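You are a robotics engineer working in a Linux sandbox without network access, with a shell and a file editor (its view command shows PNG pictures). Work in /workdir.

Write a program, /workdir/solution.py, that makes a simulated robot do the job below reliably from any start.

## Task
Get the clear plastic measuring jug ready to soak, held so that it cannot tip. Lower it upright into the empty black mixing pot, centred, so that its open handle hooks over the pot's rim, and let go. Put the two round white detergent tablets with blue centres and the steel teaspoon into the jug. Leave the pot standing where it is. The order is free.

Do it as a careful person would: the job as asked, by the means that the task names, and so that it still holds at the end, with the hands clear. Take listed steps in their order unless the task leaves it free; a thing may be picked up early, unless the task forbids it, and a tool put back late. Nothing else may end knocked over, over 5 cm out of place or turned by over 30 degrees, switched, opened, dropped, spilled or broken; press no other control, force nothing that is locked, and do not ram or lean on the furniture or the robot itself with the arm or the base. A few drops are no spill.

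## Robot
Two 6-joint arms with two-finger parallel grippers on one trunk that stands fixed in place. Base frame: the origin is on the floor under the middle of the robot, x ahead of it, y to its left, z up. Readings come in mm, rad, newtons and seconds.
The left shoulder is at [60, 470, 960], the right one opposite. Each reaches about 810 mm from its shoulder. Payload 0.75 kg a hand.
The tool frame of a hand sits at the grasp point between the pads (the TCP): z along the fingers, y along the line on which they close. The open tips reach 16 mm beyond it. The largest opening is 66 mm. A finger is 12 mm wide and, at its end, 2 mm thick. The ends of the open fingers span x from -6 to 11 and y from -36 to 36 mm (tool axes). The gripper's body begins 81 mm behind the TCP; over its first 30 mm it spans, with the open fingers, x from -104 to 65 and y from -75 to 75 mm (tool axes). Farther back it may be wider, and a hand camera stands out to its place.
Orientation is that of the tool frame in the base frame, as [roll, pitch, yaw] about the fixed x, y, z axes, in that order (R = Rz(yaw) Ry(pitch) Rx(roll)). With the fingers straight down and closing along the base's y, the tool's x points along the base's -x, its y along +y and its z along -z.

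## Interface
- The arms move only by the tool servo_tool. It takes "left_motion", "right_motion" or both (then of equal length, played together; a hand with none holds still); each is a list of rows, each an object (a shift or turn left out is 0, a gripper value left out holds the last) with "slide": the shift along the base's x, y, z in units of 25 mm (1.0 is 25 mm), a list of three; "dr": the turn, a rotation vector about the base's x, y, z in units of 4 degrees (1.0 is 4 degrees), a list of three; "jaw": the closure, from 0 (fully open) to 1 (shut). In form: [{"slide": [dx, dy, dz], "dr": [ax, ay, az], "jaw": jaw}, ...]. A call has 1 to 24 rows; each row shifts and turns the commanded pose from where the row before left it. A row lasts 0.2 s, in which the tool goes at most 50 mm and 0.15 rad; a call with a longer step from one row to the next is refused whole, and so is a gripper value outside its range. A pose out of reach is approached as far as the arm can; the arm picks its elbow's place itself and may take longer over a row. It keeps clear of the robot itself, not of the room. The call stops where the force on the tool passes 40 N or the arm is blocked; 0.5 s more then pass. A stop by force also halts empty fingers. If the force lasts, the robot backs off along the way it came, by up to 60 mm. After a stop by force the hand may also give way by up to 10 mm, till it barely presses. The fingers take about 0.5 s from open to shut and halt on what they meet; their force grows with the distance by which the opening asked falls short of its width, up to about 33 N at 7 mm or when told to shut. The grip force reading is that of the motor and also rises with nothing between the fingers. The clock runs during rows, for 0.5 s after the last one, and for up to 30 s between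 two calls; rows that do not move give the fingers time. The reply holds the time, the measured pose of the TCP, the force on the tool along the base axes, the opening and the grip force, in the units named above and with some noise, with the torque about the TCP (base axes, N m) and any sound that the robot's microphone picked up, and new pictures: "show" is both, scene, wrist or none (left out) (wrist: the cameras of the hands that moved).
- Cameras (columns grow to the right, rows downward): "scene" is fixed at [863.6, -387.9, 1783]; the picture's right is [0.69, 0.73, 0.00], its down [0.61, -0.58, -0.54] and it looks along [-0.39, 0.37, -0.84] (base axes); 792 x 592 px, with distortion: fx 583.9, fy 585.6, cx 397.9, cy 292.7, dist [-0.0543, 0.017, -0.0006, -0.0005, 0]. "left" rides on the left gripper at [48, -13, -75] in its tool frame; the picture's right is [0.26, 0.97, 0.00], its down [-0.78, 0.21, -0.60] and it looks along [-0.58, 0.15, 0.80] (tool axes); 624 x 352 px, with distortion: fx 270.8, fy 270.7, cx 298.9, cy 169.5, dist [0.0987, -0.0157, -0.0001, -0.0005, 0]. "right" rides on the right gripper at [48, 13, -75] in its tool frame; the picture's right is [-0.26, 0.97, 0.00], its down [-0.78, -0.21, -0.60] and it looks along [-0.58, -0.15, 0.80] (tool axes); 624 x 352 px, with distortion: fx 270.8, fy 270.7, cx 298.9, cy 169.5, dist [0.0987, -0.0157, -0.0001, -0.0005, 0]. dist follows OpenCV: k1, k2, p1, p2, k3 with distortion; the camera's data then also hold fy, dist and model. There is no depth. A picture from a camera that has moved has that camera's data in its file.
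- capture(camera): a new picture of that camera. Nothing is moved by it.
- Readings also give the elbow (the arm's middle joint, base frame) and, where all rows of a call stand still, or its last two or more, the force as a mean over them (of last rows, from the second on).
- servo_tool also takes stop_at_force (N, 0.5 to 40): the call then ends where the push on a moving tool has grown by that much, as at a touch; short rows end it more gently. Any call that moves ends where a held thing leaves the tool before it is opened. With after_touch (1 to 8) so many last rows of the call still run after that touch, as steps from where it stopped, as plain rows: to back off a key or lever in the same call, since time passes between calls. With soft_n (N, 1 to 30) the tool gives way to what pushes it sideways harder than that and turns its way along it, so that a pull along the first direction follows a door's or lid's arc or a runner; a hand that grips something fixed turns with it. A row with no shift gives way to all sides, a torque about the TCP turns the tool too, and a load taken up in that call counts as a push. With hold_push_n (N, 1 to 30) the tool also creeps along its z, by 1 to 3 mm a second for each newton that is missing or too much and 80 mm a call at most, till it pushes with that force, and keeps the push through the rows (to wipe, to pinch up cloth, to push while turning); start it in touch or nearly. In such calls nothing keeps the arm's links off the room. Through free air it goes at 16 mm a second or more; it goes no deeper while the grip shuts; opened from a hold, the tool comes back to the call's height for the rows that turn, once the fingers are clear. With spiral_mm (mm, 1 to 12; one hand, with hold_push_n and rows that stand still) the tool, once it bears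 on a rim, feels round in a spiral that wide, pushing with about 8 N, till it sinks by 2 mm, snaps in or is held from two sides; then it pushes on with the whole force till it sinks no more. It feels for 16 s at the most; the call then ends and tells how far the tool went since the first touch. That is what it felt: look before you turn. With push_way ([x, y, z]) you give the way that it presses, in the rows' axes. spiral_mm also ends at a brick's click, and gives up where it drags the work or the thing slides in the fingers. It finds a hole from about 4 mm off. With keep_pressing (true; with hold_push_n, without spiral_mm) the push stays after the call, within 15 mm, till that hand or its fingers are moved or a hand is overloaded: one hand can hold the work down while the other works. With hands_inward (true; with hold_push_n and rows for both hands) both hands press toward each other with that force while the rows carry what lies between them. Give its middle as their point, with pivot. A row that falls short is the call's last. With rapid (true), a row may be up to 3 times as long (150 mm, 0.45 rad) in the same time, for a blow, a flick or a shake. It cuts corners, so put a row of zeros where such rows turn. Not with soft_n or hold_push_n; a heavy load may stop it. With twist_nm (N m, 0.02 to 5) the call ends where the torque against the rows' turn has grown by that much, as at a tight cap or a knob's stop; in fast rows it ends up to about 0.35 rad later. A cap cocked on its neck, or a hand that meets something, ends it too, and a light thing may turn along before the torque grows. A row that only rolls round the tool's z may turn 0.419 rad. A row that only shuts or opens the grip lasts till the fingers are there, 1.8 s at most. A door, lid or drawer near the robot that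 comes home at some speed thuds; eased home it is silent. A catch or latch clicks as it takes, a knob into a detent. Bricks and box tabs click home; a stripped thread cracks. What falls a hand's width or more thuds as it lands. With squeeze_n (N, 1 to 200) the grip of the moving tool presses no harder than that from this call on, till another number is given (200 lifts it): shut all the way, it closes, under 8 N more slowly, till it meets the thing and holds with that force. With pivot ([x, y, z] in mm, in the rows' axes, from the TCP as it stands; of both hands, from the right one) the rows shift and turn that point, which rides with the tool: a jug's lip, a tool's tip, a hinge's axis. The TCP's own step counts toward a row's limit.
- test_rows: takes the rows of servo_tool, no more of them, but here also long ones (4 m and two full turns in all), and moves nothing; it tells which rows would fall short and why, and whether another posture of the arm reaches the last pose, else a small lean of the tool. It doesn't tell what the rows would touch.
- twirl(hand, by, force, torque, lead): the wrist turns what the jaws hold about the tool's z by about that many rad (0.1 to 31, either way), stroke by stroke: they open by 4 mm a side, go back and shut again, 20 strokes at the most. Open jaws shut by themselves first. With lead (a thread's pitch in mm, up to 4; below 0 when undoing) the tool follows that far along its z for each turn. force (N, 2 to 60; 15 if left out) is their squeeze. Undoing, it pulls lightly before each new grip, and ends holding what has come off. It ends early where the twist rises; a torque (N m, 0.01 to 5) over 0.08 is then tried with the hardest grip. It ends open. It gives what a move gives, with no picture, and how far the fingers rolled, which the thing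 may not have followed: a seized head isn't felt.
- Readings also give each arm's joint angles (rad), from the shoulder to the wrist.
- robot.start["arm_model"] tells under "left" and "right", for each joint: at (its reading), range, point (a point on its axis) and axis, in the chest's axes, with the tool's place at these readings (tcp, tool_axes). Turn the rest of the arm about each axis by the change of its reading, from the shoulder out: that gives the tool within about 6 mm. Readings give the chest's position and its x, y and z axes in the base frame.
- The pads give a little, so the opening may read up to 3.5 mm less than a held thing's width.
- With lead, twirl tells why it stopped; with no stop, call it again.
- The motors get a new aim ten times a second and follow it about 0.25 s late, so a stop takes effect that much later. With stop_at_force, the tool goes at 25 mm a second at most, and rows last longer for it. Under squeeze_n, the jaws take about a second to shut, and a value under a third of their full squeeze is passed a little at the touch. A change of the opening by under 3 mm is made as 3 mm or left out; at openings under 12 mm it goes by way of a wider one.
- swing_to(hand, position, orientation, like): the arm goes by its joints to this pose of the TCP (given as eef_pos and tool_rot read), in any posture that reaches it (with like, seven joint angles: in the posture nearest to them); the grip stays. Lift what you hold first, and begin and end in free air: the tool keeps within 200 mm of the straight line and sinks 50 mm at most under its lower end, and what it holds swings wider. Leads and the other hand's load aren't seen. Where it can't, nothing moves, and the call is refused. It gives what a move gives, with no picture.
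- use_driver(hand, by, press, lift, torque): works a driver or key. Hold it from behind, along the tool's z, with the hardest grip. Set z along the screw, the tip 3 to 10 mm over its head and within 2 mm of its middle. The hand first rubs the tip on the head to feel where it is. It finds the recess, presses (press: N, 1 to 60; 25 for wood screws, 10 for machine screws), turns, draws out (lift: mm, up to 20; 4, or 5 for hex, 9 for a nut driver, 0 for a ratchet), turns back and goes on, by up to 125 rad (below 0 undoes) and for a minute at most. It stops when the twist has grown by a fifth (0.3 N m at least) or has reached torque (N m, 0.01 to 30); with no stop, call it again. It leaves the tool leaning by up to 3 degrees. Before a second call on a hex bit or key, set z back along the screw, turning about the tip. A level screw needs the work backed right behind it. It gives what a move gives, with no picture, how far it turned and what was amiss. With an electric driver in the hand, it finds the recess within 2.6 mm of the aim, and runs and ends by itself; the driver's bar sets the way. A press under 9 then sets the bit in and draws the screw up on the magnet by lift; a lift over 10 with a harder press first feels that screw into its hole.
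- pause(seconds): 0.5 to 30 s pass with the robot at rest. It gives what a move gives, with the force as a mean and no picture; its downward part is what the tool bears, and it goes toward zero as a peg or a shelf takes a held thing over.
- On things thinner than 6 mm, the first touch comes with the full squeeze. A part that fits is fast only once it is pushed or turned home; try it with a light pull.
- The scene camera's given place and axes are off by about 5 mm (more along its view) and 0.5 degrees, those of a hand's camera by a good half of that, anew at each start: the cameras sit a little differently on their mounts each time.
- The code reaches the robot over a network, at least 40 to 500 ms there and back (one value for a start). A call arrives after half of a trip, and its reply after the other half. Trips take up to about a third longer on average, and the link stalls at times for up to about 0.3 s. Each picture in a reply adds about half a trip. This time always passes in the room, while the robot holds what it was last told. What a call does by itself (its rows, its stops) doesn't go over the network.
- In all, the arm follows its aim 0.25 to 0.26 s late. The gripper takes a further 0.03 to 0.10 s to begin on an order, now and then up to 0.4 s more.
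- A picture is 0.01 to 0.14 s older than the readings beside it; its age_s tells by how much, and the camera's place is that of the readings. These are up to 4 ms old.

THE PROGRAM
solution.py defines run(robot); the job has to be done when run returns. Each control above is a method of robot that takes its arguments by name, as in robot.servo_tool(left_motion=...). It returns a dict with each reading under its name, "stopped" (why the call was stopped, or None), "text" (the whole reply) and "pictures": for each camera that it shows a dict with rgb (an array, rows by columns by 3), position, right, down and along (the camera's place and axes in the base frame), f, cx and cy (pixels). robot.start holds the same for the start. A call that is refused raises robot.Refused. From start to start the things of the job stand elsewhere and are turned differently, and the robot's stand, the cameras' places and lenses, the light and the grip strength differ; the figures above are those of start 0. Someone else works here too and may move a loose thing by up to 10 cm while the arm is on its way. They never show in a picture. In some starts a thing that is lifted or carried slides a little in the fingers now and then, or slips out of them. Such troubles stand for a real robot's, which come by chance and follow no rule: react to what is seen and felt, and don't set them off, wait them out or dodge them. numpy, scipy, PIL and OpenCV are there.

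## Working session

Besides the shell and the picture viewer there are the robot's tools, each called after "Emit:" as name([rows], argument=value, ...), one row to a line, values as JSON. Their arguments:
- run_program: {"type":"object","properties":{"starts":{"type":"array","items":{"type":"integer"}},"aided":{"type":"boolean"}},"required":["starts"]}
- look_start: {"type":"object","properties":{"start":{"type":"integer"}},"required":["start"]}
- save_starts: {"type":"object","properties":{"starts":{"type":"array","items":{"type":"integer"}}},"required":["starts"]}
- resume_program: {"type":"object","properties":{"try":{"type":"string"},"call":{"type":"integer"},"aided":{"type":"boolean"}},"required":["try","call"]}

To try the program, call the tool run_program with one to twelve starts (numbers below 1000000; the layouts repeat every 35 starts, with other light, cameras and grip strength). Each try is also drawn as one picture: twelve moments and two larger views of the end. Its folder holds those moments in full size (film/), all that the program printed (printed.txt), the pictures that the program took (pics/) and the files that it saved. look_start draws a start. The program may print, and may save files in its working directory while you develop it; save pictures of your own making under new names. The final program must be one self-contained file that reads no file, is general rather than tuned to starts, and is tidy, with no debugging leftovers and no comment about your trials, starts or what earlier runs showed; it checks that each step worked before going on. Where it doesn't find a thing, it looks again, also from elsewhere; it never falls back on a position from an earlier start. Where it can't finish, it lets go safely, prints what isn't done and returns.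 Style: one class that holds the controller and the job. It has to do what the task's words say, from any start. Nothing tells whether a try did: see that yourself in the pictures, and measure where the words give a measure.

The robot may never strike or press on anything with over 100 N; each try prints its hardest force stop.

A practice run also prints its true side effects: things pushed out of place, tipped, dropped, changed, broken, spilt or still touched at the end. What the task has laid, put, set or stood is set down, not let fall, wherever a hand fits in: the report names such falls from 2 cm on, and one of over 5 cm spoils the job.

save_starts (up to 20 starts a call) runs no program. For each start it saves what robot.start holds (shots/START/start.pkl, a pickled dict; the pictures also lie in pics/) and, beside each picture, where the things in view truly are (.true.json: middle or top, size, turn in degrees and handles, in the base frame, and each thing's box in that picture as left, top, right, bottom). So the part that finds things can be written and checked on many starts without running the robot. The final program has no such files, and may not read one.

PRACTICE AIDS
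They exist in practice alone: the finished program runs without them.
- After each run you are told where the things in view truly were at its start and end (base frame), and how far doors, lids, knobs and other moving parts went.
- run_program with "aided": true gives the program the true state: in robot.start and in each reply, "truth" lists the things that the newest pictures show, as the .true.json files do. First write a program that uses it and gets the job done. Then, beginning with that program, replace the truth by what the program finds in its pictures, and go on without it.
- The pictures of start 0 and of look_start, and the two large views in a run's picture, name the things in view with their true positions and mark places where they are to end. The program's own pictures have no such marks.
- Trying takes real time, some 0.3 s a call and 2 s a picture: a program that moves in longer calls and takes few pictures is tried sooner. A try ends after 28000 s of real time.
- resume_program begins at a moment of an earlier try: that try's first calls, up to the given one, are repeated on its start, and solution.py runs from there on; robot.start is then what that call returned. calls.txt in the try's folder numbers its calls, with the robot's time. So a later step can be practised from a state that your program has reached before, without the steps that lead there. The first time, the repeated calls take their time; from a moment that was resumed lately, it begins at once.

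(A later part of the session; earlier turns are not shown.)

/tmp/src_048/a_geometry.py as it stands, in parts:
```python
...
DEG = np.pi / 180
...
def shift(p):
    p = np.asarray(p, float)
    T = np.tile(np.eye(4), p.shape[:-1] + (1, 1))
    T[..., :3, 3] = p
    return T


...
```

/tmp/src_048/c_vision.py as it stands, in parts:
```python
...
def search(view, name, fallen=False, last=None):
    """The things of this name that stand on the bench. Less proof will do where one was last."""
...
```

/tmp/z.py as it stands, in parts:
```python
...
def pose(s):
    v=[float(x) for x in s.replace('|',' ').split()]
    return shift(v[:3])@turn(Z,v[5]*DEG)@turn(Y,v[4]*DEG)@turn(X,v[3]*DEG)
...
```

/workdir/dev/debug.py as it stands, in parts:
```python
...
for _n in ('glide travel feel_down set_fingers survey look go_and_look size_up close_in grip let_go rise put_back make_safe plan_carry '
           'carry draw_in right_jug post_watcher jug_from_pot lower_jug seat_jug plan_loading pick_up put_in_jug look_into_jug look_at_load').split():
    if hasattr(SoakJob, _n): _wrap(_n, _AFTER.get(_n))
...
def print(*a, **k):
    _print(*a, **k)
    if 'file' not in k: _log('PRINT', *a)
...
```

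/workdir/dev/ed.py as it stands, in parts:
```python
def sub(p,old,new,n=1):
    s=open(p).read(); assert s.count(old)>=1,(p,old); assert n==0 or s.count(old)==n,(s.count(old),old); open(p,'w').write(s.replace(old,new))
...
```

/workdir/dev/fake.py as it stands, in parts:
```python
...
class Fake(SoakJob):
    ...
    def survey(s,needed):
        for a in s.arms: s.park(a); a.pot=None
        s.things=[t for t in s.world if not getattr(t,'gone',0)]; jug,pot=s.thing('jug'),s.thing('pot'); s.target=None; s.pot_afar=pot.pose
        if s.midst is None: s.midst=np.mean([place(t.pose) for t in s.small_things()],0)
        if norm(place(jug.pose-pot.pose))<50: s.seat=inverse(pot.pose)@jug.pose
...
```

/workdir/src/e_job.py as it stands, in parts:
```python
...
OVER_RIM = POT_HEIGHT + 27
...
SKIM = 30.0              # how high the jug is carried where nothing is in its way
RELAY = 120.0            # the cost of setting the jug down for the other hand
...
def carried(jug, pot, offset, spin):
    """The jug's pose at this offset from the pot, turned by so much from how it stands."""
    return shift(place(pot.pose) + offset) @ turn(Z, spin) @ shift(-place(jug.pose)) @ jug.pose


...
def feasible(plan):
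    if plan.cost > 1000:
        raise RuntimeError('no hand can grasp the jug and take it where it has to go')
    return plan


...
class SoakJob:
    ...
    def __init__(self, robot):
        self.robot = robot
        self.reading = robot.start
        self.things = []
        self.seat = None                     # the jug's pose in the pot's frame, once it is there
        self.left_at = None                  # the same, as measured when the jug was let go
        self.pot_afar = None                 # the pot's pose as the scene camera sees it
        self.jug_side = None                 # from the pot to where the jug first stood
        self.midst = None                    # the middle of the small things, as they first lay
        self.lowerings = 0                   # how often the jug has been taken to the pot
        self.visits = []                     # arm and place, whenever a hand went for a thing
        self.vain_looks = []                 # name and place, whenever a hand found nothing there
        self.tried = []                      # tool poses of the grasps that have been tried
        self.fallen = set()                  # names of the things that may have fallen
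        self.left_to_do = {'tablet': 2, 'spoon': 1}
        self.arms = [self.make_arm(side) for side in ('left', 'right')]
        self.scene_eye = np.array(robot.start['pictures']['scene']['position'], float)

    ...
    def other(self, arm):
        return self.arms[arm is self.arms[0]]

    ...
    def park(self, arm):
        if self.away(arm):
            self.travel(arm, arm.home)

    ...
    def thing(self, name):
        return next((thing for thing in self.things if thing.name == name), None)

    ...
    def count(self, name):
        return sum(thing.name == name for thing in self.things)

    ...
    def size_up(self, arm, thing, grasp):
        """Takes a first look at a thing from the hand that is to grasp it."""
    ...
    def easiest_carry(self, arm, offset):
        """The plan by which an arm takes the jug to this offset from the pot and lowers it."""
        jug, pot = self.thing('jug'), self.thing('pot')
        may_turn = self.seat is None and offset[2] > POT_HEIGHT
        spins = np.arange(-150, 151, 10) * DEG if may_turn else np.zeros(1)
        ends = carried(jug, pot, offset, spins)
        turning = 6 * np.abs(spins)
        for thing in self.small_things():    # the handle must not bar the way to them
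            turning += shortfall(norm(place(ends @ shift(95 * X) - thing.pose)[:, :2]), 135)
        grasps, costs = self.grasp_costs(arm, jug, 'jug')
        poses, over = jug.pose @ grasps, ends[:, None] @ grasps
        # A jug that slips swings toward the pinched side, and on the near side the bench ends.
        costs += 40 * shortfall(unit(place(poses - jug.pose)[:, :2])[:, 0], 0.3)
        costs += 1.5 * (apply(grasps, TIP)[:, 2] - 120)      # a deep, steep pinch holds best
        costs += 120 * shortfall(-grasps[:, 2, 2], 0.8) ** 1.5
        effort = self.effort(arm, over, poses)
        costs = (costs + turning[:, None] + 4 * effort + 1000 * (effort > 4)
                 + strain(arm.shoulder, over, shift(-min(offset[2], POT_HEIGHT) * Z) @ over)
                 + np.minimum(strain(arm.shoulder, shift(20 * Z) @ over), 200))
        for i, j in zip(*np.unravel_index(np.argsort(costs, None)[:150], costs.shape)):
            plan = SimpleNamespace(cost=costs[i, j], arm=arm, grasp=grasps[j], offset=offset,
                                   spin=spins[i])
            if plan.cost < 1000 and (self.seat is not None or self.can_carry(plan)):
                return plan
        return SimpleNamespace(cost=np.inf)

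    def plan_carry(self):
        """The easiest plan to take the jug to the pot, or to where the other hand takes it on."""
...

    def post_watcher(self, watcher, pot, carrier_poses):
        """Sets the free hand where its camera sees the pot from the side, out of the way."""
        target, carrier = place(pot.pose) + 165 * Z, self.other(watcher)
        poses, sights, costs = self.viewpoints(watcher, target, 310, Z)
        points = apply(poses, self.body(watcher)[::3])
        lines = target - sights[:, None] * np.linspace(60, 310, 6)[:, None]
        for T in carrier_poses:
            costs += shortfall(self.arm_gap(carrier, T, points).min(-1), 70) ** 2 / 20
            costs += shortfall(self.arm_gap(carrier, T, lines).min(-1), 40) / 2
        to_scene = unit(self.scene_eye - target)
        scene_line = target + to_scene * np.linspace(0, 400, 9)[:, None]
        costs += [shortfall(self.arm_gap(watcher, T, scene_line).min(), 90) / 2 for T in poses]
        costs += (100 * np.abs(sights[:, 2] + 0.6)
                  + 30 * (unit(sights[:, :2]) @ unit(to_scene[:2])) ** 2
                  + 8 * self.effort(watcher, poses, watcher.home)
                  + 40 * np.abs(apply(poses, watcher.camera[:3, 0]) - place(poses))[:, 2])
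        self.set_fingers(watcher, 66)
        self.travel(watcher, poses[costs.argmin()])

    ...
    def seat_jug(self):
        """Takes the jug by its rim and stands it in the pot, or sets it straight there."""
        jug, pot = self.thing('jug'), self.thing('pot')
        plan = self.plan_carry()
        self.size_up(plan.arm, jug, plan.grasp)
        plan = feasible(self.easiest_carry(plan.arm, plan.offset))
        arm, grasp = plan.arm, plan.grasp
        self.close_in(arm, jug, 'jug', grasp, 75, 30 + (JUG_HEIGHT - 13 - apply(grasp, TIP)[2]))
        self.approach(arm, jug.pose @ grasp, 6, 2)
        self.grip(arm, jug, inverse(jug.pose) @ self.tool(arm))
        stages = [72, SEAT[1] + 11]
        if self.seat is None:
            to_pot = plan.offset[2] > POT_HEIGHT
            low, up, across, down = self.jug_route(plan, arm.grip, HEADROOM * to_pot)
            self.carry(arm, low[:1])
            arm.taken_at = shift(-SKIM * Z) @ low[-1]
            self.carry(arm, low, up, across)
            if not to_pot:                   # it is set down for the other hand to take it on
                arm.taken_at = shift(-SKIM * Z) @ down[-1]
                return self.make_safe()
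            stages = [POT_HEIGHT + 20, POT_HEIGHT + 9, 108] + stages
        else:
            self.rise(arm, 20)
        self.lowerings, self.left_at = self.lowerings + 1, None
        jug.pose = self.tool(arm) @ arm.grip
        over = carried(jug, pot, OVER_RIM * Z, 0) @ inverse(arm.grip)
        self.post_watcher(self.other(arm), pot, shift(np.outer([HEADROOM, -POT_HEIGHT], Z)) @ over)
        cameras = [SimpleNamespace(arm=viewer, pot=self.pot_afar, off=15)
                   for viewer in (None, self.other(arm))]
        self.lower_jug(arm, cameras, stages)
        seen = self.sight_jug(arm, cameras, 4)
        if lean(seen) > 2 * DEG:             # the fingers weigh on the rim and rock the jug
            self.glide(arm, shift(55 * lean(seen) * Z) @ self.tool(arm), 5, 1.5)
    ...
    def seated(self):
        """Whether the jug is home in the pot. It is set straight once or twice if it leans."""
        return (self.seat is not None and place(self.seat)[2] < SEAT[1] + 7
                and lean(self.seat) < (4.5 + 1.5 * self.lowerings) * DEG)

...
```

```bash
cd /workdir && sed -n 12,23p runs/049_start110/log.txt | grep -v "set_fing\|width" | cut -c1-170; cat > /tmp/p110.py <<'E'
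import sys; sys.argv=['x']
exec(open('/workdir/dev/fake.py').read().split("if __name__")[0])
j=Fake(110); j.survey({}); print([a.shoulder for a in j.arms])
base=[t.pose.copy() for t in j.things]
for dy in (33,15,0,-10):
    for t,b in zip(j.things,base): t.pose=shift([0,dy,0])@b
    j.jug_side=None
    d=[j.easiest_carry(a,OVER_RIM*Z).cost for a in j.arms]
    p=j.plan_carry()
    jug,pot=j.thing('jug'),j.thing('pot'); standing=jug.pose; rel=[]
    for arm, share in itertools.product(j.arms, (0.7, 0.8, 0.9, 1)):
        c=j.easiest_carry(arm, share * j.jug_side + SKIM * Z).cost
        jug.pose = carried(jug, pot, share * j.jug_side, 0)
        rel.append(c+RELAY + j.easiest_carry(j.other(arm), OVER_RIM * Z).cost); jug.pose=standing
    print(dy,np.round(d),np.round(rel),p.arm.side,p.offset,round(p.cost))
E
python3 /tmp/p110.py
```

```text
   3.8 c2     seat False
   3.8 c2   > seat_jug
   3.8 c2     > plan_carry
   3.8 c2     > size_up left jug [48.0 30.2 139.1 | 173.0 -56.8 -48.2]
   3.8 c2       > go_and_look left  300 [525.8 156.7 997.6 | 173.0 -56.8 1.4] 
  14.8 c3         > travel left [438.3 156.1 1093.6 | 180.0 -56.0 -6.4]
  22.7 c5           at [-0.5  1.3 -0.1] [0.2 1.  0.3] lag [ 0.3 -0.9  0.  -0.1 -0.7 -0.2] F [ 1.  -1.2  6.1] w 66.1
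  22.7 c5         > look left
  22.7 c6       track jug d006 q=0.69 [518.7 73.1 867.3 | -0.8 -3.4 47.5] moved [  1.1 -27.5   8.8] [ 2.  -2.9 -2.2]
  22.7 c6     > close_in left jug jug [15.5 54.5 139.1 | 173.0 -56.8 -6.2] 75 28.87049314517529
[array([ 60.1, 469.9, 960. ]), array([  59.9, -470.1,  960. ])]
33 [126.  inf] [ inf  inf 307.  inf  inf  inf  inf  inf] left [  0.   0. 162.] 126
15 [329. 190.] [  inf   inf  234.  321.   inf   inf  969. 1054.] right [  0.   0. 162.] 190
0 [465. 108.] [ inf 217. 220. 239.  inf 966. 773. 884.] right [  0.   0. 162.] 108
-10 [ inf 101.] [ inf 209. 215. 231.  inf  inf  inf  inf] right [  0.   0. 162.] 101
```

```bash
cd /workdir && cp -r src /tmp/src_049 && python3 - <<'E'
import sys; sys.path.insert(0,'dev')
from ed import *
sub(J,'''        plan = self.plan_carry()
        self.size_up(plan.arm, jug, plan.grasp)
        plan = feasible(self.easiest_carry(plan.arm, plan.offset))
        arm, grasp = plan.arm, plan.grasp
''','''        plan = self.choose_carry()
        arm, grasp = plan.arm, plan.grasp
''')
sub(J,'''    def post_watcher(self''','''    def choose_carry(self):
        """Plans and looks from near; and does so anew if the plan is much harder than it seemed."""
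        for _ in range(2):
            first = self.plan_carry()
            self.park(self.other(first.arm))
            self.size_up(first.arm, self.thing('jug'), first.grasp)
            plan = self.easiest_carry(first.arm, first.offset)
            if plan.cost < first.cost + 200:
                break
        return feasible(plan)

    def post_watcher(self''')
sub(J,'''        self.lowerings = 0                   # how often the jug has been taken to the pot
''','''        self.lowerings = []                  # the side, whenever a hand took the jug to the pot
''')
sub(J,'''        self.lowerings, self.left_at = self.lowerings + 1, None
''','''        self.lowerings, self.left_at = self.lowerings + [arm.side], None
''')
sub(J,'''(4.5 + 1.5 * self.lowerings) * DEG)''','''(4.5 + 1.5 * len(self.lowerings)) * DEG)''')
sub(J,'''        effort = self.effort(arm, over, poses)
''','''        costs += 100 * self.lowerings.count(arm.side) * may_turn
        effort = self.effort(arm, over, poses)
''')
E
grep -n "lowerings" src/*.py dev/*.py | cut -c1-150; sed -i "s/'carry draw_in/'choose_carry carry draw_in/" dev/debug.py; sh dev/build.sh; awk 'length>100' src/*.py; grep -n "def choose_carry" -B16 src/e_job.py | head -20
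```

```text
src/e_job.py:60:        self.lowerings = []                  # the side, whenever a hand took the jug to the pot
src/e_job.py:407:        inside = search_pot(view, pot.pose, self.left_at) if self.lowerings else []
src/e_job.py:620:        costs += 100 * self.lowerings.count(arm.side) * may_turn
src/e_job.py:748:        self.lowerings, self.left_at = self.lowerings + [arm.side], None
src/e_job.py:806:                and lean(self.seat) < (4.5 + 1.5 * len(self.lowerings)) * DEG)
631-
632-    def plan_carry(self):
633-        """The easiest plan to take the jug to the pot, or to where the other hand takes it on."""
634-        jug, pot = self.thing('jug'), self.thing('pot')
635-        if self.jug_side is None:
636-            self.jug_side = place(jug.pose - pot.pose) * [1, 1, 0]
637-        plans = [self.easiest_carry(arm, OVER_RIM * Z) for arm in self.arms]
638-        if self.seat is None and min(plan.cost for plan in plans) > RELAY:
639-            standing = jug.pose
640-            for arm, share in itertools.product(self.arms, (0.7, 0.8, 0.9, 1)):
641-                plans.append(self.easiest_carry(arm, share * self.jug_side + SKIM * Z))
642-                jug.pose = carried(jug, pot, share * self.jug_side, 0)
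643-                plans[-1].cost += RELAY + self.easiest_carry(self.other(arm), OVER_RIM * Z).cost
644-                jug.pose = standing
645-        return feasible(min(plans, key=lambda plan: plan.cost))
646-
647:    def choose_carry(self):
```

Emit:
run_program(starts=[110,327,328,329,330,331,332,333,334,335,336,337])

```text
start 110: the program ran to its end; ended at 814 s after 350 calls; force stops 0; side effects: none; picture: runs/051_start110/film.png
truly, at the start (base frame, mm): measuring jug middle [524.0, 85.0, 932.0], turned 51.0 degrees; mixing pot middle [416.0, -116.0, 927.0], turned 48.0 degrees; detergent tablet middle [643.0, -163.0, 868.0], turned 45.0 degrees; detergent tablet middle [514.0, -238.0, 868.0], turned 103.0 degrees; teaspoon middle [731.0, -242.0, 867.0], turned -91.0 degrees
truly, at the end (base frame, mm): measuring jug middle [422.0, -100.0, 952.0], turned 73.0 degrees; mixing pot middle [417.0, -117.0, 927.0], turned 48.0 degrees; detergent tablet middle [414.0, -140.0, 893.0], turned -102.0 degrees; teaspoon middle [420.0, -109.0, 933.0], turned 11.0 degrees
truly, parts that move: front right carcass screw slides from -1 (shut) to 23 (open) mm: 0 at the start, 0 to 0 on the way, 0 at the end; back right carcass screw slides from -1 (shut) to 23 (open) mm: 0 at the start, 0 to 0 on the way, 0 at the end; vice jaw slides from -2 (shut) to 55 (open) mm: -2 at the start, -2 to -2 on the way, -2 at the end; vice handle turns from 0 (shut) to 4900 (open) degrees: 0 at the start, 0 to 0 on the way, 0 at the end; sealant gun rod slides from -1 (shut) to 70 (open) mm: -0 at the start, -0 to -0 on the way, -0 at the end; sealant gun trigger slides from 0 (shut) to 20 (open) mm: -0 at the start, -0 to -0 on the way, -0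 at the end
Trouble: the jug is not where it was
Trouble: a pose is out of reach
Trouble: a pose is out of reach
Done: the jug stands in the pot, with both tablets and the teaspoon in it.

start 327: the program ran to its end; ended at 558 s after 301 calls; force stops 3, the hardest at 40 N; side effects: none; picture: runs/051_start327/film.png
truly, at the start (base frame, mm): measuring jug middle [592.0, 264.0, 932.0], turned -35.0 degrees; mixing pot middle [380.0, 223.0, 927.0], turned -139.0 degrees; detergent tablet middle [643.0, 120.0, 868.0], turned 45.0 degrees; detergent tablet middle [444.0, 102.0, 868.0], turned -82.0 degrees; teaspoon middle [587.0, -1.0, 867.0], turned -176.0 degrees
truly, at the end (base frame, mm): measuring jug middle [397.0, 223.0, 961.0], turned 7.0 degrees; mixing pot middle [380.0, 221.0, 927.0], turned -139.0 degrees; detergent tablet middle [381.0, 205.0, 912.0], turned -176.0 degrees; detergent tablet middle [395.0, 244.0, 900.0], turned 38.0 degrees; teaspoon middle [381.0, 216.0, 943.0], turned -158.0 degrees
truly, parts that move: front right carcass screw slides from -1 (shut) to 23 (open) mm: 0 at the start, 0 to 0 on the way, 0 at the end; back right carcass screw slides from -1 (shut) to 23 (open) mm: 0 at the start, 0 to 0 on the way, 0 at the end; vice jaw slides from -2 (shut) to 55 (open) mm: -2 at the start, -2 to -2 on the way, -2 at the end; vice handle turns from 0 (shut) to 4900 (open) degrees: 0 at the start, 0 to 0 on the way, 0 at the end; sealant gun rod slides from -1 (shut) to 70 (open) mm: -0 at the start, -0 to -0 on the way, -0 at the end
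Trouble: the tablet is not where it was
Trouble: stopped in row 8 (right hand): the held thing left the tool; the commanded pose is now the measured one
Trouble: the spoon is not where it was
Trouble: the spoon is not where it was
Trouble: the right hand has not got where it was sent
Trouble: the right hand has not got where it was sent
Trouble: the right hand has not got where it was sent
Trouble: the right hand has not got where it was sent
Trouble: the right hand has not got where it was sent
Trouble: the spoon is not in the fingers
Trouble: the right hand has not got where it was sent
Done: the jug stands in the pot, with both tablets and the teaspoon in it.

start 328: the program ran to its end; ended at 273 s after 147 calls; force stops 0; side effects: none; picture: runs/051_start328/film.png
truly, at the start (base frame, mm): measuring jug middle [504.0, 127.0, 932.0], turned 17.0 degrees; mixing pot middle [373.0, -67.0, 927.0], turned -147.0 degrees; detergent tablet middle [643.0, -163.0, 868.0], turned 45.0 degrees; detergent tablet middle [488.0, -170.0, 868.0], turned 99.0 degrees; teaspoon middle [598.0, -274.0, 867.0], turned 84.0 degrees
truly, at the end (base frame, mm): measuring jug middle [391.0, -61.0, 959.0], turned 27.0 degrees; mixing pot middle [375.0, -68.0, 927.0], turned -147.0 degrees; detergent tablet middle [381.0, -34.0, 910.0], turned -176.0 degrees; detergent tablet middle [362.0, -80.0, 900.0], turned -171.0 degrees; teaspoon middle [389.0, -51.0, 967.0], turned -137.0 degrees
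truly, parts that move: front right carcass screw slides from -1 (shut) to 23 (open) mm: 0 at the start, 0 to 0 on the way, 0 at the end; back right carcass screw slides from -1 (shut) to 23 (open) mm: 0 at the start, 0 to 0 on the way, 0 at the end; vice jaw slides from -2 (shut) to 55 (open) mm: -2 at the start, -2 to -2 on the way, -2 at the end; vice handle turns from 0 (shut) to 4900 (open) degrees: 0 at the start, 0 to 0 on the way, 0 at the end; sealant gun rod slides from -1 (shut) to 70 (open) mm: -0 at the start, -0 to -0 on the way, -0 at the end
Trouble: the tablet is not where it was
Done: the jug stands in the pot, with both tablets and the teaspoon in it.

start 329: the program ran to its end; ended at 265 s after 158 calls; force stops 0; side effects: none; picture: runs/051_start329/film.png
truly, at the start (base frame, mm): measuring jug middle [561.0, 81.0, 932.0], turned -141.0 degrees; mixing pot middle [350.0, 19.0, 927.0], turned 42.0 degrees; detergent tablet middle [643.0, -92.0, 868.0], turned 45.0 degrees; detergent tablet middle [460.0, -71.0, 868.0], turned 37.0 degrees; teaspoon middle [614.0, -272.0, 867.0], turned -76.0 degrees
truly, at the end (base frame, mm): measuring jug middle [337.0, 6.0, 952.0], turned -140.0 degrees; mixing pot middle [352.0, 17.0, 927.0], turned 41.0 degrees; detergent tablet middle [367.0, -3.0, 892.0], turned -96.0 degrees; detergent tablet middle [326.0, 6.0, 892.0], turned 146.0 degrees; teaspoon middle [354.0, 16.0, 935.0], turned 69.0 degrees
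truly, parts that move: front right carcass screw slides from -1 (shut) to 23 (open) mm: 0 at the start, 0 to 0 on the way, 0 at the end; back right carcass screw slides from -1 (shut) to 23 (open) mm: 0 at the start, 0 to 0 on the way, 0 at the end; vice jaw slides from -2 (shut) to 55 (open) mm: -2 at the start, -2 to -2 on the way, -2 at the end; sealant gun rod slides from -1 (shut) to 70 (open) mm: -0 at the start, -0 to -0 on the way, -0 at the end; vice handle turns from 0 (shut) to 4900 (open) degrees: 0 at the start, 0 to 0 on the way, 0 at the end
Done: the jug stands in the pot, with both tablets and the teaspoon in it.

start 330: the program ran to its end; ended at 364 s after 194 calls; force stops 0; side effects: none; picture: runs/051_start330/film.png
truly, at the start (base frame, mm): measuring jug middle [597.0, 145.0, 932.0], turned 48.0 degrees; mixing pot middle [443.0, -11.0, 927.0], turned -39.0 degrees; detergent tablet middle [643.0, -92.0, 868.0], turned 45.0 degrees; detergent tablet middle [528.0, -135.0, 868.0], turned -157.0 degrees; teaspoon middle [574.0, -259.0, 867.0], turned 127.0 degrees
truly, at the end (base frame, mm): measuring jug middle [458.0, -3.0, 953.0], turned 36.0 degrees; mixing pot middle [442.0, -12.0, 927.0], turned -40.0 degrees; detergent tablet middle [439.0, -28.0, 893.0], turned 54.0 degrees; teaspoon middle [448.0, -9.0, 936.0], turned 31.0 degrees
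truly, parts that move: front right carcass screw slides from -1 (shut) to 23 (open) mm: 0 at the start, 0 to 0 on the way, 0 at the end; back right carcass screw slides from -1 (shut) to 23 (open) mm: 0 at the start, 0 to 0 on the way, 0 at the end; vice jaw slides from -2 (shut) to 55 (open) mm: -2 at the start, -2 to -2 on the way, -2 at the end; vice handle turns from 0 (shut) to 4900 (open) degrees: 0 at the start, 0 to 0 on the way, 0 at the end; sealant gun rod slides from -1 (shut) to 70 (open) mm: -0 at the start, -0 to -0 on the way, -0 at the end
Trouble: stopped in row 6 (right hand): the held thing left the tool; the commanded pose is now the measured one
Trouble: the spoon is not where it was
Done: the jug stands in the pot, with both tablets and the teaspoon in it.

start 331: the program ran to its end; ended at 282 s after 156 calls; force stops 0; side effects: none; picture: runs/051_start331/film.png
truly, at the start (base frame, mm): measuring jug middle [571.0, 129.0, 932.0], turned -60.0 degrees; mixing pot middle [323.0, 62.0, 927.0], turned -31.0 degrees; detergent tablet middle [608.0, -57.0, 868.0], turned 45.0 degrees; detergent tablet middle [486.0, -115.0, 868.0], turned 82.0 degrees; teaspoon middle [646.0, -165.0, 867.0], turned 102.0 degrees; vice handle middle [497.0, -507.0, 777.0], turned to 0.0 degrees (shut 0.0, open 4900.0); vice jaw middle [582.0, -422.0, 813.0], slid to -2.0 (shut -2.0, open 55.0)
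truly, at the end (base frame, mm): measuring jug middle [322.0, 46.0, 952.0], turned -84.0 degrees; mixing pot middle [323.0, 62.0, 927.0], turned -31.0 degrees; detergent tablet middle [327.0, 83.0, 892.0], turned 164.0 degrees; detergent tablet middle [311.0, 38.0, 891.0], turned -176.0 degrees; teaspoon middle [332.0, 65.0, 937.0], turned -88.0 degrees; vice handle middle [497.0, -507.0, 777.0], turned to 0.0 degrees (shut 0.0, open 4900.0)
truly, parts that move: vice handle turns from 0 (shut) to 4900 (open) degrees: 0 at the start, 0 to 0 on the way, 0 at the end; vice jaw slides from -2 (shut) to 55 (open) mm: -2 at the start, -2 to -2 on the way, -2 at the end; front right carcass screw slides from -1 (shut) to 23 (open) mm: 0 at the start, 0 to 0 on the way, 0 at the end; back right carcass screw slides from -1 (shut) to 23 (open) mm: 0 at the start, 0 to 0 on the way, 0 at the end; sealant gun rod slides from -1 (shut) to 70 (open) mm: -0 at the start, -0 to -0 on the way, -0 at the end
Trouble: the jug is not where it was
Done: the jug stands in the pot, with both tablets and the teaspoon in it.

start 332: the program ran to its end; ended at 270 s after 160 calls; force stops 0; side effects: none; picture: runs/051_start332/film.png
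truly, at the start (base frame, mm): measuring jug middle [512.0, 212.0, 932.0], turned -117.0 degrees; mixing pot middle [387.0, 0.0, 927.0], turned -126.0 degrees; detergent tablet middle [643.0, -92.0, 868.0], turned 45.0 degrees; detergent tablet middle [513.0, -72.0, 868.0], turned 137.0 degrees; teaspoon middle [701.0, -254.0, 867.0], turned 58.0 degrees
truly, at the end (base frame, mm): measuring jug middle [372.0, -6.0, 953.0], turned -152.0 degrees; mixing pot middle [389.0, 2.0, 927.0], turned -125.0 degrees; detergent tablet middle [361.0, 13.0, 892.0], turned 134.0 degrees; detergent tablet middle [379.0, -25.0, 892.0], turned 37.0 degrees; teaspoon middle [415.0, 17.0, 949.0], turned -151.0 degrees
truly, parts that move: front right carcass screw slides from -1 (shut) to 23 (open) mm: 0 at the start, 0 to 0 on the way, 0 at the end; back right carcass screw slides from -1 (shut) to 23 (open) mm: 0 at the start, 0 to 0 on the way, 0 at the end; vice jaw slides from -2 (shut) to 55 (open) mm: -2 at the start, -2 to -2 on the way, -2 at the end; sealant gun rod slides from -1 (shut) to 70 (open) mm: -0 at the start, -0 to -0 on the way, -0 at the end; vice handle turns from 0 (shut) to 4900 (open) degrees: 0 at the start, 0 to 0 on the way, 0 at the end
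Trouble: the jug is not where it was
Done: the jug stands in the pot, with both tablets and the teaspoon in it.

start 333: the program ran to its end; ended at 247 s after 142 calls; force stops 0; side effects: none; picture: runs/051_start333/film.png
truly, at the start (base frame, mm): measuring jug middle [541.0, 74.0, 932.0], turned 21.0 degrees; mixing pot middle [403.0, -85.0, 927.0], turned -121.0 degrees; detergent tablet middle [643.0, -233.0, 868.0], turned 45.0 degrees; detergent tablet middle [607.0, -370.0, 868.0], turned -57.0 degrees; teaspoon middle [707.0, -284.0, 867.0], turned -123.0 degrees
truly, at the end (base frame, mm): measuring jug middle [419.0, -84.0, 952.0], turned 6.0 degrees; mixing pot middle [402.0, -85.0, 927.0], turned -121.0 degrees; detergent tablet middle [399.0, -101.0, 892.0], turned -121.0 degrees; detergent tablet middle [424.0, -71.0, 891.0], turned -162.0 degrees; teaspoon middle [408.0, -87.0, 936.0], turned 36.0 degrees
truly, parts that move: front right carcass screw slides from -1 (shut) to 23 (open) mm: 0 at the start, 0 to 0 on the way, 0 at the end; vice jaw slides from -2 (shut) to 55 (open) mm: -2 at the start, -2 to -2 on the way, -2 at the end; vice handle turns from 0 (shut) to 4900 (open) degrees: 0 at the start, 0 to 0 on the way, 0 at the end; back right carcass screw slides from -1 (shut) to 23 (open) mm: 0 at the start, 0 to 0 on the way, 0 at the end; sealant gun rod slides from -1 (shut) to 70 (open) mm: -0 at the start, -0 to -0 on the way, -0 at the end
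Done: the jug stands in the pot, with both tablets and the teaspoon in it.

start 334: the program ran to its end; ended at 245 s after 142 calls; force stops 0; side effects: none; picture: runs/051_start334/film.png
truly, at the start (base frame, mm): measuring jug middle [566.0, 136.0, 932.0], turned -61.0 degrees; mixing pot middle [426.0, -36.0, 927.0], turned -132.0 degrees; detergent tablet middle [643.0, -92.0, 868.0], turned 45.0 degrees; detergent tablet middle [549.0, -85.0, 868.0], turned -150.0 degrees; teaspoon middle [626.0, -246.0, 867.0], turned -68.0 degrees
truly, at the end (base frame, mm): measuring jug middle [428.0, -56.0, 964.0], turned -93.0 degrees; mixing pot middle [428.0, -37.0, 927.0], turned -133.0 degrees; detergent tablet middle [406.0, -40.0, 902.0], turned 50.0 degrees; detergent tablet middle [444.0, -24.0, 904.0], turned 19.0 degrees; teaspoon middle [422.0, -31.0, 942.0], turned -102.0 degrees
truly, parts that move: front right carcass screw slides from -1 (shut) to 23 (open) mm: 0 at the start, 0 to 0 on the way, 0 at the end; back right carcass screw slides from -1 (shut) to 23 (open) mm: 0 at the start, 0 to 0 on the way, 0 at the end; vice jaw slides from -2 (shut) to 55 (open) mm: -2 at the start, -2 to -2 on the way, -2 at the end; sealant gun rod slides from -1 (shut) to 70 (open) mm: -0 at the start, -0 to -0 on the way, -0 at the end; vice handle turns from 0 (shut) to 4900 (open) degrees: 0 at the start, 0 to 0 on the way, 0 at the end
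Done: the jug stands in the pot, with both tablets and the teaspoon in it.

start 335: the program ran to its end; ended at 255 s after 134 calls; force stops 0; side effects: none; picture: runs/051_start335/film.png
truly, at the start (base frame, mm): measuring jug middle [610.0, 141.0, 932.0], turned -132.0 degrees; mixing pot middle [394.0, -6.0, 927.0], turned -63.0 degrees; detergent tablet middle [643.0, -92.0, 868.0], turned 45.0 degrees; detergent tablet middle [484.0, -110.0, 868.0], turned 65.0 degrees; teaspoon middle [586.0, -172.0, 867.0], turned 179.0 degrees
truly, at the end (base frame, mm): measuring jug middle [381.0, -11.0, 952.0], turned -164.0 degrees; mixing pot middle [397.0, -6.0, 927.0], turned -62.0 degrees; detergent tablet middle [410.0, 13.0, 893.0], turned 80.0 degrees; detergent tablet middle [375.0, -18.0, 891.0], turned -83.0 degrees; teaspoon middle [399.0, -4.0, 935.0], turned 93.0 degrees
truly, parts that move: front right carcass screw slides from -1 (shut) to 23 (open) mm: 0 at the start, 0 to 0 on the way, 0 at the end; vice jaw slides from -2 (shut) to 55 (open) mm: -2 at the start, -2 to -2 on the way, -2 at the end; vice handle turns from 0 (shut) to 4900 (open) degrees: 0 at the start, 0 to 0 on the way, 0 at the end; back right carcass screw slides from -1 (shut) to 23 (open) mm: 0 at the start, 0 to 0 on the way, 0 at the end; sealant gun rod slides from -1 (shut) to 70 (open) mm: -0 at the start, -0 to -0 on the way, -0 at the end
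Done: the jug stands in the pot, with both tablets and the teaspoon in it.

start 336: the program ran to its end; ended at 242 s after 139 calls; force stops 0; side effects: none; picture: runs/051_start336/film.png
truly, at the start (base frame, mm): measuring jug middle [599.0, 147.0, 932.0], turned 66.0 degrees; mixing pot middle [382.0, 16.0, 927.0], turned -133.0 degrees; detergent tablet middle [643.0, -92.0, 868.0], turned 45.0 degrees; detergent tablet middle [515.0, -93.0, 868.0], turned 149.0 degrees; teaspoon middle [713.0, -193.0, 867.0], turned 142.0 degrees
truly, at the end (base frame, mm): measuring jug middle [395.0, 29.0, 952.0], turned 46.0 degrees; mixing pot middle [382.0, 16.0, 927.0], turned -133.0 degrees; detergent tablet middle [363.0, 1.0, 892.0], turned 178.0 degrees; detergent tablet middle [386.0, 33.0, 892.0], turned 142.0 degrees; teaspoon middle [387.0, 21.0, 936.0], turned 96.0 degrees
truly, parts that move: front right carcass screw slides from -1 (shut) to 23 (open) mm: 0 at the start, 0 to 0 on the way, 0 at the end; back right carcass screw slides from -1 (shut) to 23 (open) mm: 0 at the start, 0 to 0 on the way, 0 at the end; vice jaw slides from -2 (shut) to 55 (open) mm: -2 at the start, -2 to -2 on the way, -2 at the end; vice handle turns from 0 (shut) to 4900 (open) degrees: 0 at the start, 0 to 0 on the way, 0 at the end; sealant gun rod slides from -1 (shut) to 70 (open) mm: -0 at the start, -0 to -0 on the way, -0 at the end
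Done: the jug stands in the pot, with both tablets and the teaspoon in it.

start 337: the program ran to its end; ended at 437 s after 244 calls; force stops 0; side effects: none; picture: runs/051_start337/film.png
truly, at the start (base frame, mm): measuring jug middle [518.0, 151.0, 932.0], turned -157.0 degrees; mixing pot middle [458.0, -64.0, 927.0], turned -130.0 degrees; detergent tablet middle [643.0, -163.0, 868.0], turned 45.0 degrees; detergent tablet middle [593.0, -114.0, 868.0], turned 36.0 degrees; teaspoon middle [727.0, -272.0, 867.0], turned -31.0 degrees
truly, at the end (base frame, mm): measuring jug middle [442.0, -67.0, 952.0], turned 176.0 degrees; mixing pot middle [459.0, -67.0, 927.0], turned -131.0 degrees; detergent tablet middle [436.0, -81.0, 892.0], turned -115.0 degrees; detergent tablet middle [472.0, -46.0, 892.0], turned -16.0 degrees; teaspoon middle [466.0, -60.0, 933.0], turned 169.0 degrees
truly, parts that move: front right carcass screw slides from -1 (shut) to 23 (open) mm: 0 at the start, 0 to 0 on the way, 0 at the end; back right carcass screw slides from -1 (shut) to 23 (open) mm: 0 at the start, 0 to 0 on the way, 0 at the end; vice jaw slides from -2 (shut) to 55 (open) mm: -2 at the start, -2 to -2 on the way, -2 at the end; vice handle turns from 0 (shut) to 4900 (open) degrees: 0 at the start, 0 to 0 on the way, 0 at the end; sealant gun rod slides from -1 (shut) to 70 (open) mm: -0 at the start, -0 to -0 on the way, -0 at the end
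Trouble: a pose is out of reach
Trouble: stopped in row 4 (left hand): the held thing left the tool; the commanded pose is now the measured one
Done: the jug stands in the pot, with both tablets and the teaspoon in it.
```

```bash
cd /workdir; grep -n "Trouble\|STOPPED\|TEXT\|> pick_up\|> put_in\|spoon \[\|> put_back\|> draw_in" runs/051_start327/log.txt | cut -c1-200 | sed -n 1,60p
```

```text
11:   3.0 c2     spoon [580.3 -2.2 859.7 | 0.0 0.0 -174.0]
143:  92.8 c56    spoon [580.3 -2.2 859.7 | 0.0 0.0 -174.0]
154: 102.2 c59  > pick_up left tablet [-4.6 -3.8 19.2 | 180.0 48.0 -140.0]
180: 123.2 c70  > put_in_jug left
196: 135.9 c76        TEXT ['heard: thud']
208: 142.2 c80  > pick_up left tablet [-2.2 6.1 18.6 | 180.0 51.0 110.0]
228: 164.7 c89  PRINT Trouble: the tablet is not where it was
239: 171.9 c92    spoon [580.2 -2.4 859.5 | 0.0 0.0 -173.9]
251: 183.0 c95  > pick_up right spoon [12.9 1.3 15.1 | -158.4 -33.1 167.8]
252: 183.0 c95    > size_up right spoon [12.9 1.3 15.1 | -158.4 -33.1 167.8]
263: 195.6 c99    > close_in right spoon spoon [13.1 1.8 15.1 | -151.5 -31.6 164.1] 60 31.293910298258268
286: 215.6 c119   > grip right spoon [13.1 1.8 15.1 | -151.5 -31.6 164.1]
289: 218.4 c121 > put_in_jug right
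294: 218.4 c123     STOPPED stopped in row 8 (right hand): the held thing left the tool; the commanded pose is now the measured one
295: 222.2 c123 PRINT Trouble: stopped in row 8 (right hand): the held thing left the tool; the commanded pose is now the measured one
309: 231.2 c127   spoon [554.0 23.1 859.8 | 0.0 0.0 158.4]
321: 239.7 c130 > pick_up left spoon [8.7 3.0 17.9 | 147.8 40.2 -22.1]
322: 239.7 c130   > size_up left spoon [8.7 3.0 17.9 | 147.8 40.2 -22.1]
335: 245.7 c133 PRINT Trouble: the spoon is not where it was
346: 253.3 c136   spoon [553.8 22.7 859.5 | 0.0 0.0 159.9]
358: 262.1 c139 > pick_up left spoon [8.7 3.0 17.9 | 147.8 40.2 -22.1]
359: 262.1 c139   > size_up left spoon [8.7 3.0 17.9 | 147.8 40.2 -22.1]
372: 268.2 c142 PRINT Trouble: the spoon is not where it was
383: 275.8 c145   spoon [554.0 23.1 859.8 | 0.0 0.0 158.4]
395: 287.8 c148 > pick_up right spoon [-0.2 4.8 15.6 | 134.9 -3.5 3.5]
396: 287.8 c148   > size_up right spoon [-0.2 4.8 15.6 | 134.9 -3.5 3.5]
407: 293.3 c151   > close_in right spoon spoon [7.0 4.9 18.0 | 140.0 23.9 -18.7] 60 37.05572809000084
430: 314.1 c170   > grip right spoon [7.0 4.9 18.0 | 140.0 23.9 -18.7]
433: 317.1 c172 > put_in_jug right
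438: 323.6 c175     TEXT ['right hand out of reach, approached as far as the arm can: row 23 (row 23: the arm is stretched; short by 7.0 mm and 0.105 rad)']
439: 330.2 c176 PRINT Trouble: the right hand has not got where it was sent
441: 330.2 c176   > put_back right
444: 342.9 c179   PRINT Trouble: the right hand has not got where it was sent
445: 342.9 c179   > put_back right
462: 358.5 c190   spoon [555.7 36.4 860.1 | 0.0 0.0 -157.4]
466: 358.5 c190 > draw_in spoon
476: 369.5 c193 > pick_up left tablet [-9.4 11.2 19.5 | 180.0 57.0 130.0]
502: 392.9 c205 > put_in_jug left
535: 420.1 c218   spoon [555.8 36.4 860.1 | 0.0 0.0 -157.4]
538: 420.1 c218 > draw_in spoon
545: 429.9 c220 PRINT Trouble: the right hand has not got where it was sent
548: 429.9 c221     TEXT ['right hand out of reach, approached as far as the arm can: row 3 (row 3: the arm is stretched; short by 13.0 mm and 0.017 rad)']
549: 431.1 c221   PRINT Trouble: the right hand has not got where it was sent
551: 436.4 c222   PRINT Trouble: the right hand has not got where it was sent
563: 436.4 c224   spoon [555.7 36.4 860.1 | 0.0 0.0 -157.5]
566: 436.4 c224 > draw_in spoon
576: 448.3 c227 > pick_up right spoon [-14.9 2.2 15.0 | -144.8 -29.8 160.7]
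577: 448.3 c227   > size_up right spoon [-14.9 2.2 15.0 | -144.8 -29.8 160.7]
582: 449.9 c229         STOPPED stopped in row 7 (right hand): the force on the tool passed its limit at 40 N (the readings are from after the stop); the commanded pose is now the measured one
583: 451.9 c230         STOPPED stopped in row 4 (right hand): the force on the tool passed its limit at 40 N (the readings are from after the stop); the commanded pose is now the measured one
584: 453.2 c231         STOPPED stopped in row 4 (right hand): the force on the tool passed its limit at 40 N (the readings are from after the stop); the commanded pose is now the measured one
591: 464.8 c234   > close_in right spoon spoon [-14.8 2.4 14.9 | -141.6 -28.8 159.1] 60 35.49221371078719
614: 484.8 c254   > grip right spoon [-14.8 2.4 14.9 | -141.6 -28.8 159.1]
617: 486.0 c255 PRINT Trouble: the spoon is not in the fingers
624: 496.4 c259   PRINT Trouble: the right hand has not got where it was sent
630: 496.4 c260   spoon [550.0 42.1 860.1 | 0.0 0.0 -154.1]
641: 502.8 c263 > pick_up left spoon [8.6 -2.6 18.0 | -151.5 41.3 19.7]
642: 502.8 c263   > size_up left spoon [8.6 -2.6 18.0 | -151.5 41.3 19.7]
653: 508.0 c266   > close_in left spoon spoon [8.5 -2.2 18.0 | -155.3 42.3 17.2] 60 29.05572809000084
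682: 529.9 c286   > grip left spoon [8.5 -2.2 18.0 | -155.3 42.3 17.2]
```

View /workdir/runs/051_start327/film.png

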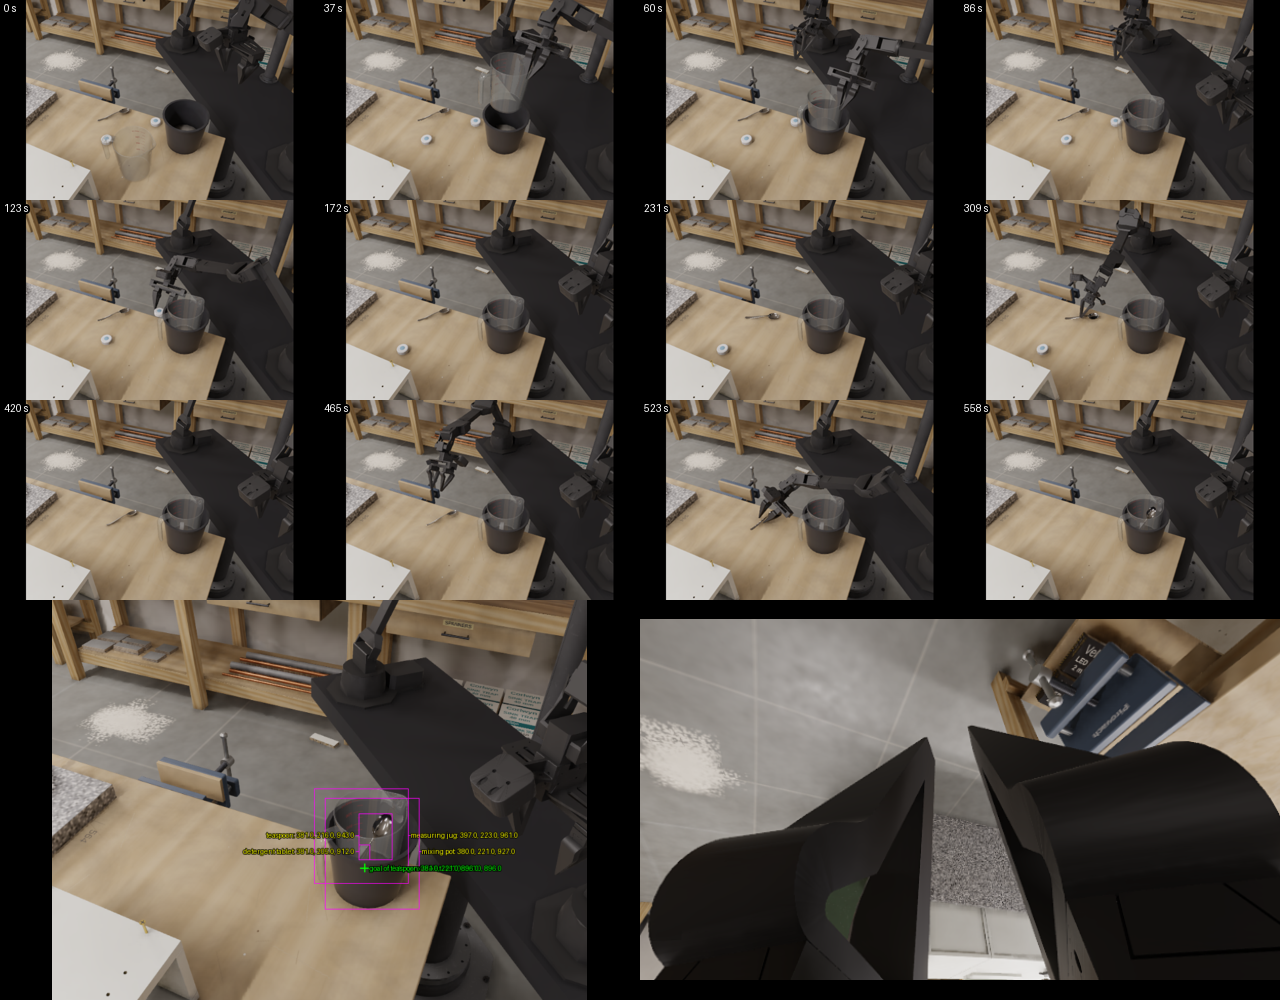

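```bash
cd /workdir && sed -n '433,456p;538,556p;566,590p;617,626p' runs/051_start327/log.txt | grep -v "plan_loading\|> look$" | cut -c1-210
```

```text
 317.1 c172 > put_in_jug right
 317.1 c172   > look_at_load right
 317.1 c172     > look right
 317.1 c173     track spoon d173 q=0.40 [540.7 7.0 900.6 | 53.2 -1.7 169.4] moved [3.5 1.3 2.8] [ 2.9  0.5 11.2]
 317.1 c173   > travel right [380.3 197.9 1140.9 | 121.9 -66.8 110.4]
 323.6 c175     TEXT ['right hand out of reach, approached as far as the arm can: row 23 (row 23: the arm is stretched; short by 7.0 mm and 0.105 rad)']
 330.2 c176 PRINT Trouble: the right hand has not got where it was sent
 330.2 c176 > make_safe
 330.2 c176   > put_back right
 330.2 c176     > rise right 43.231510665877295
 332.0 c177     > travel right [558.8 25.5 918.1 | 140.8 23.8 139.9]
 342.9 c179   PRINT Trouble: the right hand has not got where it was sent
 342.9 c179   > put_back right
 342.9 c179     > glide right [558.9 25.6 898.1 | 140.8 23.8 139.9] 8 4
 346.3 c181       at [ 0.7 -0.5  0.5] [-0.1 -0.6 -0.5] lag [-3.8 10.  18.4 -6.8 -1.6  8.8] F [-20.4 -24.3   0.5] w 1.9
 346.3 c181     > feel_down right [558.9 25.6 884.1 | 140.8 23.8 139.9] 10 -8 4
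 350.3 c186       at [-0.9 -5.5 11.7] [ 0.3 -0.5 -0.4] lag [-3.7 10.6 23.5 -6.6 -1.9  8.8] F [-1.7 -2.7  0.5] w 1.9
 350.3 c186     > let_go right
 350.3 c186       > set_fingers right 16.9
 351.5 c187         width 17.0 grip 0.0
 351.5 c187   > rise right 70
 353.7 c188   > travel right [300.2 -469.9 1159.9 | 180.0 0.0 180.0]
 358.5 c189     at [-0.1  1.4 18.6] [-4.9 -4.9 -2.1] lag [-4.8  7.3  9.9 -3.6  1.6 10.3] F [12.3  2.1  9.3] w 17.0
 358.5 c189 > survey {}
 420.1 c218 > draw_in spoon
 420.1 c218 > look_into_jug right
 420.1 c218   > go_and_look right  200 [295.5 -469.1 1179.4 | -175.3 5.1 178.0] 
 420.1 c218     > set_fingers right 66
 424.5 c219       width 65.6 grip 0.0
 424.5 c219     > travel right [343.8 171.2 1123.2 | 134.3 -51.1 118.0]
 429.9 c220 PRINT Trouble: the right hand has not got where it was sent
 429.9 c220 > make_safe
 429.9 c220   > rise right 70
 429.9 c221     TEXT ['right hand out of reach, approached as far as the arm can: row 3 (row 3: the arm is stretched; short by 13.0 mm and 0.017 rad)']
 431.1 c221   PRINT Trouble: the right hand has not got where it was sent
 431.1 c221   > travel right [300.2 -469.9 1159.9 | 180.0 0.0 180.0]
 436.4 c222   PRINT Trouble: the right hand has not got where it was sent
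 436.4 c222 > survey {}
 436.4 c223   track o106 d223 q=0.71 [381.1 227.1 892.3 | 0.0 0.3 6.8] moved [-0.5  0.8 -0.2] [ 0.   0.5 -0. ]
 436.4 c223   pot [377.2 226.3 861.8 | 0.0 0.0 -0.0]
 436.4 c223   jug [381.7 226.3 892.4 | -0.0 -0.2 6.8]
 436.4 c224 > draw_in spoon
 436.4 c224 > look_into_jug right
 436.4 c224   > go_and_look right  200 [307.0 -461.7 1140.5 | 178.0 10.6 176.4] 
 436.4 c224     > set_fingers right 66
 443.1 c225       width 65.6 grip 0.1
 443.1 c225     > travel right [343.8 171.2 1123.3 | 134.3 -51.1 118.0]
 448.3 c226       at [  2.4   4.1 -15. ] [-1.9  8.8  2.5] lag [-18.3 -18.1  68.6  -0.4  -6.4   8.5] F [-13.1 -28.2  -9. ] w 65.6
 448.3 c226     > look right
 448.3 c227   track o146 d227 q=0.77 [376.9 231.1 868.4 | 2.7 0.6 0.0] moved [-0.2  4.8  6.6] [ 2.7  0.6 -0. ]
 448.3 c227 > pick_up right spoon [-14.9 2.2 15.0 | -144.8 -29.8 160.7]
 448.3 c227   > size_up right spoon [-14.9 2.2 15.0 | -144.8 -29.8 160.7]
 448.3 c227     > go_and_look right  220 [571.5 38.5 881.6 | -144.8 -29.8 3.3] 
 448.3 c227       > set_fingers right 66
 449.9 c228         width 65.6 grip 0.0
 449.9 c228       > travel right [551.9 -28.4 987.2 | -157.2 -33.8 8.7]
 449.9 c229         STOPPED stopped in row 7 (right hand): the force on the tool passed its limit at 40 N (the readings are from after the stop); the commanded pose is now the measured one
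 451.9 c230         STOPPED stopped in row 4 (right hand): the force on the tool passed its limit at 40 N (the readings are from after the stop); the commanded pose is now the measured one
 453.2 c231         STOPPED stopped in row 4 (right hand): the force on the tool passed its limit at 40 N (the readings are from after the stop); the commanded pose is now the measured one
 464.8 c233         at [-2.3  2.1  0.9] [1.1 1.8 1.3] lag [-16.7 -19.6  67.9  -1.2  -7.7   7.6] F [2.4 3.5 6.5] w 65.6
 464.8 c233       > look right
 464.8 c234     track o67 d234 q=0.53 [560.1 38.7 866.3 | -0.4 -1.6 -164.2] moved [ 3.2  3.9 -0.2] [-0.2  1.6 -6.7]
 464.8 c234     track o67 d234 q=0.62 [559.3 36.9 860.3 | -0.6 -2.6 -166.7] moved [ 2.4  2.  -6.2] [-0.3  2.7 -9.3]
 464.8 c234     track o67 d234 q=0.46 [561.5 37.7 873.5 | -2.0 -2.2 -164.2] moved [4.6 2.8 6.9] [ 1.1  2.7 -6.8]
 486.0 c255 PRINT Trouble: the spoon is not in the fingers
 486.0 c255 > make_safe
 486.0 c255   > let_go right
 486.0 c255     > set_fingers right 15.0
 487.2 c256       width 15.1 grip 0.1
 487.2 c256   > rise right 70
 489.4 c257   > travel right [300.2 -469.9 1159.9 | 180.0 0.0 180.0]
 496.4 c259   PRINT Trouble: the right hand has not got where it was sent
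 496.4 c259 > survey {}
```

```bash
cd /workdir && python3 - <<'E'
import re,glob
n=0;runs=set()
for f in sorted(glob.glob('runs/0[2-5]*/log.txt')):
    if int(f[5:8])<26: continue
    L=open(f).read().split('\n')
    for i,l in enumerate(L):
        if 'TEXT' in l and 'out of reach' in l:
            n+=1; runs.add(f)
            side=re.search(r'(left|right) hand',l).group(1)
            lag=[re.search(r'lag (\[.*?\])',k).group(1) for k in L[i:i+60] if ' lag ' in k][:2]
            pre=[re.search(r'lag (\[.*?\])',k).group(1) for k in L[max(0,i-40):i] if ' lag ' in k][-1:]
            ctx=[re.search(r'> (\w+)',k).group(1) for k in L[max(0,i-12):i] if re.search(r'  > \w',k)][-1:]
            if n<=32: print(f[5:17],l.split()[1],ctx,l[l.index('can:')+5:][:130].replace('the arm is ',''),re.sub(r' +',' ',str(pre)),'->',re.sub(r' +',' ',str(lag[-1:])))
print(n,len(runs))
E
```

```text
051_start327 c175 ['travel'] row 23 (row 23: stretched; short by 7.0 mm and 0.105 rad)'] ['[ 4.3 0.5 12.3 0.1 0.6 0.4]'] -> ['[-3.7 10.6 23.5 -6.6 -1.9 8.8]']
051_start327 c221 ['rise'] row 3 (row 3: stretched; short by 13.0 mm and 0.017 rad)'] ['[-0.6 -1.6 -3.4 0.2 0.1 0.2]'] -> ['[-16.7 -19.6 67.9 -1.2 -7.7 7.6]']
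2 1
```

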